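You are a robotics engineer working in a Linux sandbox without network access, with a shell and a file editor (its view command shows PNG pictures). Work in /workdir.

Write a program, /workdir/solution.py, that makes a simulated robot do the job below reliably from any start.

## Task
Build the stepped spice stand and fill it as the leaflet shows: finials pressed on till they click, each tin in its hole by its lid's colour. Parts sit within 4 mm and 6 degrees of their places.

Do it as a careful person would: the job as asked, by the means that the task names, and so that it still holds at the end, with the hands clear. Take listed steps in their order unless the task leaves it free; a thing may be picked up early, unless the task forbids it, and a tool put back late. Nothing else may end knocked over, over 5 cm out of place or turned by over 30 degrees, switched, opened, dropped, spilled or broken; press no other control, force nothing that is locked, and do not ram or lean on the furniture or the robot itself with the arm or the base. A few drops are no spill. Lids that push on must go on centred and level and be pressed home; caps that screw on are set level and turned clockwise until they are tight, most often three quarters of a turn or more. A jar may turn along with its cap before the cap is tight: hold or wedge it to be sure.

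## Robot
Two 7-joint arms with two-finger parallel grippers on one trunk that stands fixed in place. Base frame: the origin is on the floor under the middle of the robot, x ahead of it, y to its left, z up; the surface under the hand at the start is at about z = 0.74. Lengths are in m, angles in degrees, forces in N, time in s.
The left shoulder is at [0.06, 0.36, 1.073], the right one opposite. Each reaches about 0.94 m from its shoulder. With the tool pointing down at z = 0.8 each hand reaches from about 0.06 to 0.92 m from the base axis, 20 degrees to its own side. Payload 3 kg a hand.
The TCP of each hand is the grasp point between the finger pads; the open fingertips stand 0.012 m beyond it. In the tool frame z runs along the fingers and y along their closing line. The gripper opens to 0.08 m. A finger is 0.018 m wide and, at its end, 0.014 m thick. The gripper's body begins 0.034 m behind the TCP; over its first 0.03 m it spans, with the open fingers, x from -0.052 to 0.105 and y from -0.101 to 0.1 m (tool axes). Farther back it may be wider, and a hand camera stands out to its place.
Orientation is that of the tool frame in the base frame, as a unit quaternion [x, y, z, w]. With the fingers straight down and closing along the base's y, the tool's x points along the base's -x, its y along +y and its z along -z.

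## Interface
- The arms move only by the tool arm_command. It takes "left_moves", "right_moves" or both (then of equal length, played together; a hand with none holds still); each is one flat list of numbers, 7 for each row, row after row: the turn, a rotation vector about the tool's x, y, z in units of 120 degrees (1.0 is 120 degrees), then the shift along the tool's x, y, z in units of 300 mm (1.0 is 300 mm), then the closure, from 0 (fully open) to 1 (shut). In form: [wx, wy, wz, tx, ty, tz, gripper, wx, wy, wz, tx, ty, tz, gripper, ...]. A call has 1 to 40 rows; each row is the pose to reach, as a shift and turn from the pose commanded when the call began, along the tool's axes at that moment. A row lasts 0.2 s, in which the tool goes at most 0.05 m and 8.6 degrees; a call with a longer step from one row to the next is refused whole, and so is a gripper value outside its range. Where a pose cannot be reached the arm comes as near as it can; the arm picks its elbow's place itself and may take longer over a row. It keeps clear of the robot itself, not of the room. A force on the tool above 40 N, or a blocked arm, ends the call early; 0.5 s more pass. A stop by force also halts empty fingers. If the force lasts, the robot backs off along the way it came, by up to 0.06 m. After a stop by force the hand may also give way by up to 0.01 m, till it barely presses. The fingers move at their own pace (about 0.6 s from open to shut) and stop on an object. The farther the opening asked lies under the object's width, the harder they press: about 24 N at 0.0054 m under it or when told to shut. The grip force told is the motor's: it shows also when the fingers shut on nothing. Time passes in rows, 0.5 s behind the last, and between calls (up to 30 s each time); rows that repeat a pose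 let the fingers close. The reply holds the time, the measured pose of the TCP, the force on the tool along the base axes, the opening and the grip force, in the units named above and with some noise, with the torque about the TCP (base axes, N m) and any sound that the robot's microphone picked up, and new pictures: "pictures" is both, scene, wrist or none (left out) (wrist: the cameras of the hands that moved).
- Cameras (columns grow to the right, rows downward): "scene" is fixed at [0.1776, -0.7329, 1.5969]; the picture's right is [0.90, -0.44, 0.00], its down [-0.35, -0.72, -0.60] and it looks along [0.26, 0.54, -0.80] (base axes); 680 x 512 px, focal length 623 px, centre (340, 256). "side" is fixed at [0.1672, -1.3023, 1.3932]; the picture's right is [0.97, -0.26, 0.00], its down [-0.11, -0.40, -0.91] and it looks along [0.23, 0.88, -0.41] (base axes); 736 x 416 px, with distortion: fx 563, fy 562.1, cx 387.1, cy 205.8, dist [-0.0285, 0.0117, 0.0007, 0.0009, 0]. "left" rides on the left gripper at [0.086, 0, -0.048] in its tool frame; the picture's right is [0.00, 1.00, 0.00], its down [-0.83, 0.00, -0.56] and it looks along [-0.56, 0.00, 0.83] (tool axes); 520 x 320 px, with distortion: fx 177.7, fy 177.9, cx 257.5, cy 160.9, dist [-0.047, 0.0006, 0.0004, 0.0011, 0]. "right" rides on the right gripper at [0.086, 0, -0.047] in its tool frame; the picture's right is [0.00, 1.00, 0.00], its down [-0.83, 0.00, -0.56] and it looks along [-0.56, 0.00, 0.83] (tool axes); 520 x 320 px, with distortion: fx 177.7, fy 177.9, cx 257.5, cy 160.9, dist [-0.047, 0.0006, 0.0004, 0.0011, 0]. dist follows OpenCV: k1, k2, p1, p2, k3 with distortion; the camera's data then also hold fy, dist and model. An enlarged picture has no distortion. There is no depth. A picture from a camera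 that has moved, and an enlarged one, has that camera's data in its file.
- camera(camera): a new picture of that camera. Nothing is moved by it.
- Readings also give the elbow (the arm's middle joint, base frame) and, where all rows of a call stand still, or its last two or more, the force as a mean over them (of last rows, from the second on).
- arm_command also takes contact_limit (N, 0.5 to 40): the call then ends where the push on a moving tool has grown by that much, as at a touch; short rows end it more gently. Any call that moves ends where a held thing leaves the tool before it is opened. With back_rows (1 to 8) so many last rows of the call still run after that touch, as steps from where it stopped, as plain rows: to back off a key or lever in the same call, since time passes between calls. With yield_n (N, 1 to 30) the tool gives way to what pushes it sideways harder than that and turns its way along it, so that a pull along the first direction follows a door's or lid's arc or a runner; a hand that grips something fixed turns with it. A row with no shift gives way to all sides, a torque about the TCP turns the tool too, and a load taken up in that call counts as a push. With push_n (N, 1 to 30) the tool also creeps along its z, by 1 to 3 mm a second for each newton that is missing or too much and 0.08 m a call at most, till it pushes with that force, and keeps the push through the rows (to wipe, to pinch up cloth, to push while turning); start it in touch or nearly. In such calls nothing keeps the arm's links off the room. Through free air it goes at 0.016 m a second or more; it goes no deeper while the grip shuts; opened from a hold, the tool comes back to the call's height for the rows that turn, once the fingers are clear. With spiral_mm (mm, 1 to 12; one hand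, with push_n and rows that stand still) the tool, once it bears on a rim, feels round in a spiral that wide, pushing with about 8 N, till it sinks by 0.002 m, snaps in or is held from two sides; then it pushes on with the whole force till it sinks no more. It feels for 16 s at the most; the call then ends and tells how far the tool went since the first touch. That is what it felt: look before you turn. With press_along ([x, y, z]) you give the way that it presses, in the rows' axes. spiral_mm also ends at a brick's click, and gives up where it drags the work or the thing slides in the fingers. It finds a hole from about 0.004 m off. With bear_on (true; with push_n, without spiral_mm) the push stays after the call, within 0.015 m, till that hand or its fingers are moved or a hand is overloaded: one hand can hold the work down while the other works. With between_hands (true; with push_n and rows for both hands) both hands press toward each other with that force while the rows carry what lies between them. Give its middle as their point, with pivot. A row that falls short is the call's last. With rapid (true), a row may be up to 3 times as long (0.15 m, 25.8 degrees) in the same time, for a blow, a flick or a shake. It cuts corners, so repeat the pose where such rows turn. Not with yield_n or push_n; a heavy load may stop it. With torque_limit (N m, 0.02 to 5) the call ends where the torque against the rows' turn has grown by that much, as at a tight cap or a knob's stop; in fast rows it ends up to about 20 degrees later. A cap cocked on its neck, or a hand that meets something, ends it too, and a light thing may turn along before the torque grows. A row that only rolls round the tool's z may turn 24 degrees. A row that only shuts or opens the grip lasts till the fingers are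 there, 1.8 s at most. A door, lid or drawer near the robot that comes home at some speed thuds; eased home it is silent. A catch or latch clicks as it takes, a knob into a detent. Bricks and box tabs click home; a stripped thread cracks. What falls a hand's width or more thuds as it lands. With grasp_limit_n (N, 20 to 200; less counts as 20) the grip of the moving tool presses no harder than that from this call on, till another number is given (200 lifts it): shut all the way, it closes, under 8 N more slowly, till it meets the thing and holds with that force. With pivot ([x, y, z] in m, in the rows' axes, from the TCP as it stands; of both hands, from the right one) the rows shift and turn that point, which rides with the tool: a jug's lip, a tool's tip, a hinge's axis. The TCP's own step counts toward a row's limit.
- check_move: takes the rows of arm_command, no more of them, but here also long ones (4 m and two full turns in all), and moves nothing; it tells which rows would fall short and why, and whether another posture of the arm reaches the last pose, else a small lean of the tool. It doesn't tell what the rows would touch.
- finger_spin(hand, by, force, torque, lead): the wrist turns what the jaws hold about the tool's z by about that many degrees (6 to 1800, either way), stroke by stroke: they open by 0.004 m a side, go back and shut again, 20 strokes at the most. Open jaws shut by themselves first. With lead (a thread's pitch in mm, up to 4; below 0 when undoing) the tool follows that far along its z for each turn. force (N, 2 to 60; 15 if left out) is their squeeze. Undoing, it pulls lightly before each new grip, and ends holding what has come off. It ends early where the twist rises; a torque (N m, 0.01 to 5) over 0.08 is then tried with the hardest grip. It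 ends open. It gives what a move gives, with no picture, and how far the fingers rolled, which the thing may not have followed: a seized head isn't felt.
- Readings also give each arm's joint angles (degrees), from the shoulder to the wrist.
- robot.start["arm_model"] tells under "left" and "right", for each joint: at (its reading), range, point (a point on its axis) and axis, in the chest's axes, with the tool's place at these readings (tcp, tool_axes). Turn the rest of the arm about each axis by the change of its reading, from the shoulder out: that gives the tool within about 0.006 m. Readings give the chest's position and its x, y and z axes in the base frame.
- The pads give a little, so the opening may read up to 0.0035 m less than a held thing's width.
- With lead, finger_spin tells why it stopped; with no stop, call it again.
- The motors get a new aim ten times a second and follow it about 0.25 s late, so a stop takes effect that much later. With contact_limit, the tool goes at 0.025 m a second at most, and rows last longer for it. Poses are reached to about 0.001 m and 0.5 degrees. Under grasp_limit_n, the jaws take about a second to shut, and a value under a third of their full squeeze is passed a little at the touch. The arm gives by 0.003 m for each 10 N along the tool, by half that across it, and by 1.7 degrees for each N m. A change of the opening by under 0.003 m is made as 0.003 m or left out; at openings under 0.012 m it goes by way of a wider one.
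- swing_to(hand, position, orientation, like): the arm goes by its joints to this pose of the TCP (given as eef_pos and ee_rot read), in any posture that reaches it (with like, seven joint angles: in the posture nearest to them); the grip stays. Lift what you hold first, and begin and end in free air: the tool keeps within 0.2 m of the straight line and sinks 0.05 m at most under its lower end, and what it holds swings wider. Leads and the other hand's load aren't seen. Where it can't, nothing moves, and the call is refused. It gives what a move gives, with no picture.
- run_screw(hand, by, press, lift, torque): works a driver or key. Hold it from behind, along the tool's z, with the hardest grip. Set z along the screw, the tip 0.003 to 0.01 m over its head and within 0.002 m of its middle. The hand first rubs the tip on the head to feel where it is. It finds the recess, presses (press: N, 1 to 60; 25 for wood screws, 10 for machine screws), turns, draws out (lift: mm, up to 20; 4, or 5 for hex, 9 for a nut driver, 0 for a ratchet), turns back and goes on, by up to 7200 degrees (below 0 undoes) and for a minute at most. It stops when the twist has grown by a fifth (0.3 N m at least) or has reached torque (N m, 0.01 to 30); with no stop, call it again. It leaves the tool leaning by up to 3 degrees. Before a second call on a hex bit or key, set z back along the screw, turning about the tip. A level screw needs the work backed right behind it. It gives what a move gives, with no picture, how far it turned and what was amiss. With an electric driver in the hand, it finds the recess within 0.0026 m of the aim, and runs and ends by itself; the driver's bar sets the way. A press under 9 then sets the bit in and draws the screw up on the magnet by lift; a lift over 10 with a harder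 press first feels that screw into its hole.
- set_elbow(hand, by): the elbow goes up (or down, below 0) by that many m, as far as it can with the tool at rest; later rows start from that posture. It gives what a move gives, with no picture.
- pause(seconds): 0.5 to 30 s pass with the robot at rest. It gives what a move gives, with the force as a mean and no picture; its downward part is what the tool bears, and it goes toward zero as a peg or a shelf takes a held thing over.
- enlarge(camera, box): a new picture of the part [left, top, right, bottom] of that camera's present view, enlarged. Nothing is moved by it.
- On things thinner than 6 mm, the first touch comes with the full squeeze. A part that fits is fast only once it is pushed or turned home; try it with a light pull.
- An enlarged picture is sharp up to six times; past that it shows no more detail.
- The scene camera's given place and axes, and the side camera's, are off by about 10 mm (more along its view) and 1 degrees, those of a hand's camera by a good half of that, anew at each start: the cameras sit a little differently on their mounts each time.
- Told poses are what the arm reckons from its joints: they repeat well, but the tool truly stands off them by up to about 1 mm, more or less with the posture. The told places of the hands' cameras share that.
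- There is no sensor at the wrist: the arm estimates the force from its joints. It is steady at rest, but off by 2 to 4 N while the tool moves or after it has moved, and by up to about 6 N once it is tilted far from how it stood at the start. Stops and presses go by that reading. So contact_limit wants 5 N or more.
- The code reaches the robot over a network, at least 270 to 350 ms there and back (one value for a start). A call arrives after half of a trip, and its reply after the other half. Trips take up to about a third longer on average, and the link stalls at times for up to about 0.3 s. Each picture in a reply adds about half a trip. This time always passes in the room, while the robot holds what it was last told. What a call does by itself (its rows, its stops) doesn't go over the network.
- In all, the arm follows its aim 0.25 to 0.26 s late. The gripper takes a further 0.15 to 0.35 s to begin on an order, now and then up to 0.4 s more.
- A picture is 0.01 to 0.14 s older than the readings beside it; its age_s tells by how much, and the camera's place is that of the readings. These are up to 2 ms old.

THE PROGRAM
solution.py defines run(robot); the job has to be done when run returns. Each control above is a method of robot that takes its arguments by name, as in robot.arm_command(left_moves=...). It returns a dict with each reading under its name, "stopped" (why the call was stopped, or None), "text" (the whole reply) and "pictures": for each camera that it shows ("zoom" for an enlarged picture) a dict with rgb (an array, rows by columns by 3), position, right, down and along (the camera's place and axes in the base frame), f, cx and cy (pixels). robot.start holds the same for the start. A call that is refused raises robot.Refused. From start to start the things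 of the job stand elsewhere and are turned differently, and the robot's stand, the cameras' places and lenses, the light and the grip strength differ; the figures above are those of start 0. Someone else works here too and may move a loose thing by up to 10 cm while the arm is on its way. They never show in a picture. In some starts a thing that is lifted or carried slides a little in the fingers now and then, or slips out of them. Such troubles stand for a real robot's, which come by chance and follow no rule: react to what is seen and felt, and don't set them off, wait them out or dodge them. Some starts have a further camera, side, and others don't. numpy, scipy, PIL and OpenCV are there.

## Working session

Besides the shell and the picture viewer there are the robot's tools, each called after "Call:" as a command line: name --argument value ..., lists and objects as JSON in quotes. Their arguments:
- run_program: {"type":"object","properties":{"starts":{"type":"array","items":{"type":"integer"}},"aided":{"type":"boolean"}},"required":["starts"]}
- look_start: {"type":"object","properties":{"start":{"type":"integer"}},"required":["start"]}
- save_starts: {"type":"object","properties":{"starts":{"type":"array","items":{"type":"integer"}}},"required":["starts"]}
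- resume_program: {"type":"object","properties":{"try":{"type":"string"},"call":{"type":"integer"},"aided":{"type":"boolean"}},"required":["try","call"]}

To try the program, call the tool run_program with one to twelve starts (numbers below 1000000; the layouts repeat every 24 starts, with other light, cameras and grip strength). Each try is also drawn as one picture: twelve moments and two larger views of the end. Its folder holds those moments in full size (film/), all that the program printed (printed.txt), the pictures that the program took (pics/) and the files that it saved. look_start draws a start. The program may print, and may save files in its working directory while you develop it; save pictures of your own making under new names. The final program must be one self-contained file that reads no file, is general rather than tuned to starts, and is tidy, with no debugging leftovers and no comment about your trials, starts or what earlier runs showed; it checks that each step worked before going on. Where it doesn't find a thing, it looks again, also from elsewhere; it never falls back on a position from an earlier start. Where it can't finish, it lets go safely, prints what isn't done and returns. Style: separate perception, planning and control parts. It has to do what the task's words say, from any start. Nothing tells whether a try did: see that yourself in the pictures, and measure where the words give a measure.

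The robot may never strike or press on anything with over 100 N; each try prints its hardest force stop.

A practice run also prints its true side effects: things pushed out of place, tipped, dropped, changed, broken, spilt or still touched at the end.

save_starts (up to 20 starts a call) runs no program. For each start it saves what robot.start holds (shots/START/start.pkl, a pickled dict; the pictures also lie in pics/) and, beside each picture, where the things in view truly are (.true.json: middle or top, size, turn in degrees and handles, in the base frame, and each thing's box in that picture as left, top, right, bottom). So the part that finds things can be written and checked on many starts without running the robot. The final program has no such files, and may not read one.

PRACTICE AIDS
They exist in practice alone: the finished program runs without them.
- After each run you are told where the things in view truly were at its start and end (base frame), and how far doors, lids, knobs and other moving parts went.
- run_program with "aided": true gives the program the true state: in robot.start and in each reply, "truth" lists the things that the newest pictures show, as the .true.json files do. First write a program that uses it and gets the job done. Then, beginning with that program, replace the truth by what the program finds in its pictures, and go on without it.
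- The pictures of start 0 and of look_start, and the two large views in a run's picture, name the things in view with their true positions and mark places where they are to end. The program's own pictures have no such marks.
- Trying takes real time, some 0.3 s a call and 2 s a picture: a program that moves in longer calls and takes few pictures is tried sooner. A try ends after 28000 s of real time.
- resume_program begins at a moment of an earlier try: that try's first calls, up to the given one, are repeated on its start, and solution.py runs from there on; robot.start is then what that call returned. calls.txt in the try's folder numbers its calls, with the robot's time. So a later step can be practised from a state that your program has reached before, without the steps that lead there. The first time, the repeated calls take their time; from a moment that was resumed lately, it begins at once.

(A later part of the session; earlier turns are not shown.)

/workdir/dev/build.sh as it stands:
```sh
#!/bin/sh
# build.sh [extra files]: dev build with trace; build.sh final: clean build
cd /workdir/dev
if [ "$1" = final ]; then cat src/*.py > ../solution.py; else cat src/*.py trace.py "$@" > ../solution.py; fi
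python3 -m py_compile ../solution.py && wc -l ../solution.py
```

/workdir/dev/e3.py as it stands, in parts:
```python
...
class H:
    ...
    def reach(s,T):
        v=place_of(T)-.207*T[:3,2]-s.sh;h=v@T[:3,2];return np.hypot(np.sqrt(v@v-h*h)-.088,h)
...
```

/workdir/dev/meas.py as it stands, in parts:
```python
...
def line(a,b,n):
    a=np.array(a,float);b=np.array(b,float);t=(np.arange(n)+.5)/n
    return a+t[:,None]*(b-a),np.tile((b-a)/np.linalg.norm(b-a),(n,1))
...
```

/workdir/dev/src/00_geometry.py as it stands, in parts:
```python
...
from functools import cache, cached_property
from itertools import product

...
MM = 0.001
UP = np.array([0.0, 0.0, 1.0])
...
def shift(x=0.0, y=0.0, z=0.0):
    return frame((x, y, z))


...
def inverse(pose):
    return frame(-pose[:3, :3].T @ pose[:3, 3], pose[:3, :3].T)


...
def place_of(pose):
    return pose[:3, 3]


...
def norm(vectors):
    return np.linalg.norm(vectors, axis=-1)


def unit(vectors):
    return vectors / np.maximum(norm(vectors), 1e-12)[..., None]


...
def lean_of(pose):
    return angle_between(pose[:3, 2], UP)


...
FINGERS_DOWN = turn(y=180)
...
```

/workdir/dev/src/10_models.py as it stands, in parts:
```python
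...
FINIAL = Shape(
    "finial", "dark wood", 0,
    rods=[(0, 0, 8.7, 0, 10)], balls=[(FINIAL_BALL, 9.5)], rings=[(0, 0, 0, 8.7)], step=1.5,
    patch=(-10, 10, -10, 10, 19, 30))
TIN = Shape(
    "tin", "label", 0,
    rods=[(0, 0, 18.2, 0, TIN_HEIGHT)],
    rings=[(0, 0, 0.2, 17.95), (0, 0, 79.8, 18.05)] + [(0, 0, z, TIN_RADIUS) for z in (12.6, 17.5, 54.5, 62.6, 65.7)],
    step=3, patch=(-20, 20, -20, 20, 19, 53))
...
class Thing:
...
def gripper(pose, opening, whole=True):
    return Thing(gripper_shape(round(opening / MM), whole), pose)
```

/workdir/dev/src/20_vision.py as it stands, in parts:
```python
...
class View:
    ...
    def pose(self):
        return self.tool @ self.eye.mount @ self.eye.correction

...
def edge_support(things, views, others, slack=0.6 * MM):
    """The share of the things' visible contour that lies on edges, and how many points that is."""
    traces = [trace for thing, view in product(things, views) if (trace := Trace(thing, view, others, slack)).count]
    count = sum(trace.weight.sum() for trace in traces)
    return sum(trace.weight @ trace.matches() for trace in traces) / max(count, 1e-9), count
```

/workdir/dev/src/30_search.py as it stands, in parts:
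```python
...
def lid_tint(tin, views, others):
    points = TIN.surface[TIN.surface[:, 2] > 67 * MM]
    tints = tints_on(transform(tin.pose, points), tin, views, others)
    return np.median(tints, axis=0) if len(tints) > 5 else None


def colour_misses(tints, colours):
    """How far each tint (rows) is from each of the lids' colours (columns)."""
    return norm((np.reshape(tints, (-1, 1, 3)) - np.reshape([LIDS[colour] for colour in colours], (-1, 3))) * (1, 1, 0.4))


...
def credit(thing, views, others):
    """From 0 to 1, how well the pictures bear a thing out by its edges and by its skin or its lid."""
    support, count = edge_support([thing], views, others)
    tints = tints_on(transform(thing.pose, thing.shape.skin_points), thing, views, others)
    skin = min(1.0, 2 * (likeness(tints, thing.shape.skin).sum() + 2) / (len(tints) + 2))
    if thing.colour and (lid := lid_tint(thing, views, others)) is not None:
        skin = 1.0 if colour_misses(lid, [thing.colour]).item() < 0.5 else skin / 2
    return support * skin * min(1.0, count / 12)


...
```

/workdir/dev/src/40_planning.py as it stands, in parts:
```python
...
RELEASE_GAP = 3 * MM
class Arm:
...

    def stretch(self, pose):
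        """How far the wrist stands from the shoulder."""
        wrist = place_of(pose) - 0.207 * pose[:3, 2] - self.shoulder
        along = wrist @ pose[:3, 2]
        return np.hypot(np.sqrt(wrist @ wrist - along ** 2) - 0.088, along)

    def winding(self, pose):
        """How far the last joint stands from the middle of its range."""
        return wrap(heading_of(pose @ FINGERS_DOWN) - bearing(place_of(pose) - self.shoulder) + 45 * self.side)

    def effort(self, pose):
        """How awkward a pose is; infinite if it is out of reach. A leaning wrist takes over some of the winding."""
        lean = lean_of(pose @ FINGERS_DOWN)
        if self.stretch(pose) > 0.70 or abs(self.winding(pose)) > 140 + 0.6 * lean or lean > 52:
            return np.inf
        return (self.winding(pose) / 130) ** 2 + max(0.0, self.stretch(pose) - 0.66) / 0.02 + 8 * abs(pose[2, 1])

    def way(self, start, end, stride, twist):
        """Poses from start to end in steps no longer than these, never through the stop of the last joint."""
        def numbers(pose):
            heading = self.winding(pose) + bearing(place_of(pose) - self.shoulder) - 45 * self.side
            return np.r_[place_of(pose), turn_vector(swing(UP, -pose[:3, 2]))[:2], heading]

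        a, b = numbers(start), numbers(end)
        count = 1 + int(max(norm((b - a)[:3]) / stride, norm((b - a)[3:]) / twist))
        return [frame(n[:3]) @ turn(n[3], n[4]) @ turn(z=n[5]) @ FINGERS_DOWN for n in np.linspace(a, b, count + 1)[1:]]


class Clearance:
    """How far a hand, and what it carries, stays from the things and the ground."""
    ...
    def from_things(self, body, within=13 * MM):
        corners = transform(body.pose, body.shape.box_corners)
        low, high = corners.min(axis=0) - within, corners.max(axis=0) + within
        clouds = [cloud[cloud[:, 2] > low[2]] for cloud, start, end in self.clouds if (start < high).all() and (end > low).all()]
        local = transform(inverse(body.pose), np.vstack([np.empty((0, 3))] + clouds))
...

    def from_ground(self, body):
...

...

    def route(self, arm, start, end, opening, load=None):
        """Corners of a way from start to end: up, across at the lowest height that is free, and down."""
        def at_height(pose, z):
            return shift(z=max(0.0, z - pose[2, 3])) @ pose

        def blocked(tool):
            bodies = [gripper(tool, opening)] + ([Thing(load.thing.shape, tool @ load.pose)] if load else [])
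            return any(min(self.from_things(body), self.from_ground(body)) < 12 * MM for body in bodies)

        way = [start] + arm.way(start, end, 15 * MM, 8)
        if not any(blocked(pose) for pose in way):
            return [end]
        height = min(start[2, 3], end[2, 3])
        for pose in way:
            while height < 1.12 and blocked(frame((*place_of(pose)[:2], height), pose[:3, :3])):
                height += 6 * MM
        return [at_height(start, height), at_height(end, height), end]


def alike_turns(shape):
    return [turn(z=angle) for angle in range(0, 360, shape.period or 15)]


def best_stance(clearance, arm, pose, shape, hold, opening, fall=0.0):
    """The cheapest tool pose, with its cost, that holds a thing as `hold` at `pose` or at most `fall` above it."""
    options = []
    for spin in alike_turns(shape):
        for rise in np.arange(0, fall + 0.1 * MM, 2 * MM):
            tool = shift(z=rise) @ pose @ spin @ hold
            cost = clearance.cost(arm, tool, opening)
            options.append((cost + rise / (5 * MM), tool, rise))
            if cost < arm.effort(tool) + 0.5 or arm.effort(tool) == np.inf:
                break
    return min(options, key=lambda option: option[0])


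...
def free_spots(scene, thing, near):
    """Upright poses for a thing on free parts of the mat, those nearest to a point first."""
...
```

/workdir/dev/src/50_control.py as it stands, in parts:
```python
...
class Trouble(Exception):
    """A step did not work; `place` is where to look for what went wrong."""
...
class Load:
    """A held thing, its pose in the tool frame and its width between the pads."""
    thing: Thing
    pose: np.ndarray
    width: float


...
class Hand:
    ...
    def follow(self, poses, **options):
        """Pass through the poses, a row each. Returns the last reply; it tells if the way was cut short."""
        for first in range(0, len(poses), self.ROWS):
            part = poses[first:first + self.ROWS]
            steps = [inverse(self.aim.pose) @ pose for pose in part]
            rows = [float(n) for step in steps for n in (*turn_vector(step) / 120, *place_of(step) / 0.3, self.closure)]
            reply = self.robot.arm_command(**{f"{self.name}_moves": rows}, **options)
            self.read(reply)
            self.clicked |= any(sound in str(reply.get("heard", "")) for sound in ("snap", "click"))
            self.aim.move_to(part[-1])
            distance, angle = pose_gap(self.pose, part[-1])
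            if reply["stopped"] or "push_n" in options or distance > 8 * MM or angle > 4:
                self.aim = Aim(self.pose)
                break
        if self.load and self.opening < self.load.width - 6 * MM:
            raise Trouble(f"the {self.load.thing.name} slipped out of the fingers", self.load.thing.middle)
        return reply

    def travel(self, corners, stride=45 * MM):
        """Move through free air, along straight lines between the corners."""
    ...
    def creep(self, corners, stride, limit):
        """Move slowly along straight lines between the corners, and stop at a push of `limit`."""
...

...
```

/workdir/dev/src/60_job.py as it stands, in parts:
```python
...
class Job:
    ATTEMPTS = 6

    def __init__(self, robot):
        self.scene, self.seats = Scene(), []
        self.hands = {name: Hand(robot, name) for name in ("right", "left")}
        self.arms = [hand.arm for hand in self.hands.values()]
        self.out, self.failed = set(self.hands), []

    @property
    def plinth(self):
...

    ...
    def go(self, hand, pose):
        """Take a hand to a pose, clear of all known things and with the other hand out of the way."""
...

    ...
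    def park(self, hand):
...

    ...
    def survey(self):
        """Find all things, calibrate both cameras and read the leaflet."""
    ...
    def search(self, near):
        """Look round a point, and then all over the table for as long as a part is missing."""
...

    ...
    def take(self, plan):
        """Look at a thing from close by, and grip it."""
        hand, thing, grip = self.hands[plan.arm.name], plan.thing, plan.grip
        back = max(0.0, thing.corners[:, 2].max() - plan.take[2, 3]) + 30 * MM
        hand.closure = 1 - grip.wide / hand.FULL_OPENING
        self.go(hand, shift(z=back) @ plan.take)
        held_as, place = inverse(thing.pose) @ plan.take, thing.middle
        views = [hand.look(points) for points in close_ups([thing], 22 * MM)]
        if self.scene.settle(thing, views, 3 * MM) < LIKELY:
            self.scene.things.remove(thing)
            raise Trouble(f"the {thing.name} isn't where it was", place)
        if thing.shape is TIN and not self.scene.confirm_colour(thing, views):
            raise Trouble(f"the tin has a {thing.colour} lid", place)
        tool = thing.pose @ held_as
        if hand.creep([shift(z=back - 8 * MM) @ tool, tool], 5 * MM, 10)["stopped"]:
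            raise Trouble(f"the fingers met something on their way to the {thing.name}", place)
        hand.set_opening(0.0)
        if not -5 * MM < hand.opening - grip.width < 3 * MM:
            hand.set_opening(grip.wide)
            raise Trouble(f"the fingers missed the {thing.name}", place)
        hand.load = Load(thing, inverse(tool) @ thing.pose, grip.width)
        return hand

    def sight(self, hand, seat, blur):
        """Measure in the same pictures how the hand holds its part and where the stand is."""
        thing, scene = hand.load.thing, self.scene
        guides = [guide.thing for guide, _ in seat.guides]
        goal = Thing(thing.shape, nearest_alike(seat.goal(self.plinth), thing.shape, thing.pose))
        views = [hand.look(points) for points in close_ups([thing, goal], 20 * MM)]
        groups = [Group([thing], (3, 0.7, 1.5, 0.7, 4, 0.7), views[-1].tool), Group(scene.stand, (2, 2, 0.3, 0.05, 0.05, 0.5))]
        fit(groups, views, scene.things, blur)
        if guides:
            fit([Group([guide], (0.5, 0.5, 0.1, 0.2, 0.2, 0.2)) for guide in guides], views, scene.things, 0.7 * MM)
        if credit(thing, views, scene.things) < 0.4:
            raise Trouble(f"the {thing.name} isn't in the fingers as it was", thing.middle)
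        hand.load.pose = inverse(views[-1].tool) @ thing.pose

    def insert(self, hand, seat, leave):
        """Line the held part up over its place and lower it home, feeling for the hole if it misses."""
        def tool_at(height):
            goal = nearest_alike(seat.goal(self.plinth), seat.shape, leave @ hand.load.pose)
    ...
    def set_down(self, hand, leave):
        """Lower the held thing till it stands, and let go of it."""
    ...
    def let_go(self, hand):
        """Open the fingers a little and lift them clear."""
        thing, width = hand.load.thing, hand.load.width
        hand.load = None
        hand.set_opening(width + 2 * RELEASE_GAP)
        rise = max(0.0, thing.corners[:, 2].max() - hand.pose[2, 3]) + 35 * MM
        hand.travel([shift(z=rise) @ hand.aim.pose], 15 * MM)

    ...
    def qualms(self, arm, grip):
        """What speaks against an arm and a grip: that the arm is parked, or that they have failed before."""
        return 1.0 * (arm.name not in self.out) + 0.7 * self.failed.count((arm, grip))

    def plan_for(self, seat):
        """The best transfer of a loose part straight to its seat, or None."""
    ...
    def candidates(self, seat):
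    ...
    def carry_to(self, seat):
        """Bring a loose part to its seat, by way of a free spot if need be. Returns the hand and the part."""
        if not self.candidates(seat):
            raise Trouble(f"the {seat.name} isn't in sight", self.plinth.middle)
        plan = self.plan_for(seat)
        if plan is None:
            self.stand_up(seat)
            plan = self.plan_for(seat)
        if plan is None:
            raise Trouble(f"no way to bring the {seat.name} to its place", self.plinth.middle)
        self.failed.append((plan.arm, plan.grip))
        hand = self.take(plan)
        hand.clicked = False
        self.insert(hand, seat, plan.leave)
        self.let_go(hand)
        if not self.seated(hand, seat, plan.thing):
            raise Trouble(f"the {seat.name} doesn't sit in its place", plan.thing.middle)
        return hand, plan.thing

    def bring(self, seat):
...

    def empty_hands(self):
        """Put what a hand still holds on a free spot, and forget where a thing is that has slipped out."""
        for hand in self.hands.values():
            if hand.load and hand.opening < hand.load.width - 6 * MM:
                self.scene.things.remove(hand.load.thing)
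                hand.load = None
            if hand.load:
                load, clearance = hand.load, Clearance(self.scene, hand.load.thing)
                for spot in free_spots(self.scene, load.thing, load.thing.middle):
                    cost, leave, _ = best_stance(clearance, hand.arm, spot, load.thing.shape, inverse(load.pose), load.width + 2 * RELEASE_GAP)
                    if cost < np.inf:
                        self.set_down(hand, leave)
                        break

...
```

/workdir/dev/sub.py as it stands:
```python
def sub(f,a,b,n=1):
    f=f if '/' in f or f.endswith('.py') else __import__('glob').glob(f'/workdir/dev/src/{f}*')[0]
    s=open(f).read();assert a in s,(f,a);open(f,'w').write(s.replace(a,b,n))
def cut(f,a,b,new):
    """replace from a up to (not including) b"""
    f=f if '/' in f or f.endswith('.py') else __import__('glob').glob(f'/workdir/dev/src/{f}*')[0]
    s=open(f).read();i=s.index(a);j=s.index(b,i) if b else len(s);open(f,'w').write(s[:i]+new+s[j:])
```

```bash
cd /workdir/dev; cat > /tmp/ed.py <<'E'
import sys;sys.path.insert(0,'/workdir/dev')
from sub import *
sub('30','''    if thing.colour and (lid := lid_tint(thing, views, others)) is not None:
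        skin = 1.0 if colour_misses(lid, [thing.colour]).item() < 0.5 else skin / 2
''','''    if thing.colour and (lid := lid_tint(thing, views, others)) is not None and colour_misses(lid, [thing.colour]) < 0.5:
        skin = 1.0
''')
sub('00','from itertools import product','from itertools import groupby, product')
cut('40','''        lean = lean_of(pose @ FINGERS_DOWN)
        if self.stretch''','    def way(','''        lean, stretch, winding = lean_of(pose @ FINGERS_DOWN), self.stretch(pose), abs(self.winding(pose))
        room = norm(self.wrist(pose)[:2])
        if stretch > 0.70 or room < 0.283 or winding > 140 + 0.6 * lean or lean > 52:
            return np.inf
        return (winding / 130) ** 2 + max(0.0, stretch - 0.66, 0.305 - room) / 0.02 + 8 * abs(pose[2, 1])

''')
cut('40','    def stretch(self, pose):','        along = wrist','''    def wrist(self, pose):
        """Where the wrist stands, as seen from the shoulder."""
        return place_of(pose) - 0.207 * pose[:3, 2] - self.shoulder

    def stretch(self, pose):
        """How far the arm has to reach."""
        wrist = self.wrist(pose)
''')
cut('40','    def route(self','def alike_turns','''    def route(self, arm, start, end, opening, load=None):
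        """Corners of a free way from start to end. An empty hand crosses at one height, a load stays as low as it can."""
        def blocked(tool):
            bodies = [gripper(tool, opening)] + ([Thing(load.thing.shape, tool @ load.pose)] if load else [])
            return any(min(self.from_things(body), self.from_ground(body)) < 12 * MM for body in bodies)

        def lowest(pose):
            heights = np.arange(min(start[2, 3], end[2, 3]), 1.12, 8 * MM)
            return next((z for z in heights if not blocked(at_height(pose, z))), 1.12)

        way = [start] + arm.way(start, end, 15 * MM, 8)
        if not any(blocked(pose) for pose in way):
            return [end]
        heights = np.array([lowest(pose) for pose in way])
        if not load:
            return [at_height(pose, max(pose[2, 3], heights.max())) for pose in (start, end)] + [end]
        heights[[0, -1]] = np.maximum(heights[[0, -1]], (start[2, 3], end[2, 3]))
        heights = np.minimum(np.maximum.accumulate(heights), np.maximum.accumulate(heights[::-1])[::-1])
        corners = []
        for z, pieces in groupby(range(len(way) - 1), key=lambda k: heights[k:k + 2].max()):
            pieces = list(pieces)
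            corners += [at_height(way[pieces[0]], z), at_height(way[pieces[-1] + 1], z)]
        return corners + [end]


def at_height(pose, z):
    return shift(z=z - pose[2, 3]) @ pose


def backed_off(tool, distance):
    """The tool drawn back upwards, square to its closing line."""
    return shift(*distance * unit(UP - tool[2, 1] * tool[:3, 1])) @ tool


''')
sub('60','self.go(hand, shift(z=back) @ plan.take)','self.go(hand, backed_off(plan.take, back))')
sub('60','hand.creep([shift(z=back - 8 * MM) @ tool, tool], 5 * MM, 10)','hand.creep([backed_off(tool, back - 8 * MM), tool], 5 * MM, 10)')
sub('60','hand.load = Load(thing, inverse(tool) @ thing.pose, grip.width)','hand.load = Load(thing, inverse(tool) @ thing.pose, grip.width, thing.pose)')
sub('60','hand.travel([shift(z=rise) @ hand.aim.pose], 15 * MM)','hand.travel([backed_off(hand.aim.pose, rise)], 15 * MM)')
sub('50','''    """A held thing, its pose in the tool frame and its width between the pads."""
    thing: Thing
    pose: np.ndarray
    width: float
''','''    """A held thing, its pose in the tool frame, its width between the pads, and the pose it was taken from."""
    thing: Thing
    pose: np.ndarray
    width: float
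    origin: np.ndarray
''')
sub('60','''        if credit(thing, views, scene.things) < 0.4:
            raise Trouble(f"the {thing.name} isn't in the fingers as it was", thing.middle)
        hand.load.pose = inverse(views[-1].tool) @ thing.pose
''','''        if credit(thing, views, scene.things) < 0.4:
            raise Trouble(f"the {thing.name} isn't in the fingers as it was", thing.middle)
        hand.load.pose = inverse(views[-1].tool) @ thing.pose
        support, count = edge_support(scene.stand, views, scene.things)
        if support < 0.4 and count > 30:
            raise Trouble("the stand isn't where it was", self.plinth.middle)
''')
sub('60','''        if not self.candidates(seat):
            raise Trouble(f"the {seat.name} isn't in sight", self.plinth.middle)
        plan = self.plan_for(seat)''','''        plan = self.plan_for(seat)''')
cut('60','    def empty_hands(self):',None,'''    def put_away(self, hand):
        """Set the held thing on a free spot or, if there is none, where it was taken from."""
        load, clearance = hand.load, Clearance(self.scene, hand.load.thing)
        hold, opening = inverse(load.pose), load.width + 2 * RELEASE_GAP
        stances = (best_stance(clearance, hand.arm, spot, load.thing.shape, hold, opening)
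                   for spot in free_spots(self.scene, load.thing, place_of(load.origin)))
        self.set_down(hand, next((tool for cost, tool, _ in stances if cost < np.inf), load.origin @ hold))

    def empty_hands(self):
        """Put away what a hand still holds, and forget where a thing is that has slipped out."""
        for hand in self.hands.values():
            if hand.load and hand.opening < hand.load.width - 6 * MM:
                self.scene.things.remove(hand.load.thing)
                hand.load = None
            if hand.load:
                self.put_away(hand)

    def fill(self, seat):
        """Bring a part to its seat; after any trouble, empty the hands, look round and begin again."""
        self.failed, place = [], None
        for _ in range(self.ATTEMPTS):
            try:
                self.empty_hands()
                if place is not None:
                    self.search(place)
                if not self.candidates(seat):
                    self.search(self.plinth.middle)
                if self.candidates(seat):
                    self.bring(seat)
                return
            except Trouble as trouble:
                print(f"{seat.name}: {trouble}")
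                place = trouble.place

    def build(self):
        """Take the steps in the leaflet's order. Only a part that carries others ends the job if it fails."""
        self.survey()
        if any(map(self.scene.missing, self.scene.PARTS)):
            self.search(self.plinth.middle + (0.05, 0.3, 0))
        for seat in self.seats:
            self.fill(seat)
            if seat.thing is None and seat.shape not in (FINIAL, TIN):
                return

    def withdraw(self):
        """Let go of everything and take both hands away from the stand."""
        for _ in range(self.ATTEMPTS):
            try:
                self.empty_hands()
                for hand in self.hands.values():
                    self.park(hand)
                return
            except Trouble as trouble:
                print(f"while withdrawing: {trouble}")

    def run(self):
        try:
            self.build()
        except Trouble as trouble:
            print(f"giving up: {trouble}")
        self.withdraw()
        undone = [seat.name for seat in self.seats if seat.thing is None] if self.seats else ["the whole stand"]
        print("not done: " + ", ".join(undone) if undone else "the stand is built and filled")


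def run(robot):
    Job(robot).run()
''')
sub('60','ATTEMPTS = 6','ATTEMPTS = 8')
sub('60','''        return 1.0 * (arm.name not in self.out) + 0.7 * self.failed.count((arm, grip))''','''        return 1.0 * (arm.name not in self.out) + sum(0.3 + 0.4 * (used is grip) for by, used in self.failed if by is arm)''')
sub('50','''            reply = self.robot.arm_command(**{f"{self.name}_moves": rows}, **options)
''','''            try:
                reply = self.robot.arm_command(**{f"{self.name}_moves": rows}, **options)
            except self.robot.Refused as refusal:
                raise Trouble(f"a move was refused: {refusal}", place_of(self.pose)) from refusal
''')
E
python3 /tmp/ed.py; ./build.sh; grep -h " sight " ../runs/015_*/trace.txt | grep -v TROUBLE | awk '{k=$4" "$5; if($5=="tin")k="tin"; if($6=="finial")k="finial"; s=$(NF-1); if(!(k in m)||s<m[k])m[k]=s; if(!(k in c)||$(NF-2)<c[k])c[k]=$(NF-2)} END{for(k in m)print k,"stand min",m[k],"thing min",c[k]}'
```

```text
1701 ../solution.py
back rail stand min 0.85 thing min 0.8
finial stand min 0.72 thing min 0.53
tin stand min 0.61 thing min 0.4
right side stand min 0.81 thing min 0.63
riser slid stand min 0.0 thing min 0.81
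front rail stand min 0.69 thing min 0.86
left side stand min 0.82 thing min 0.61
```

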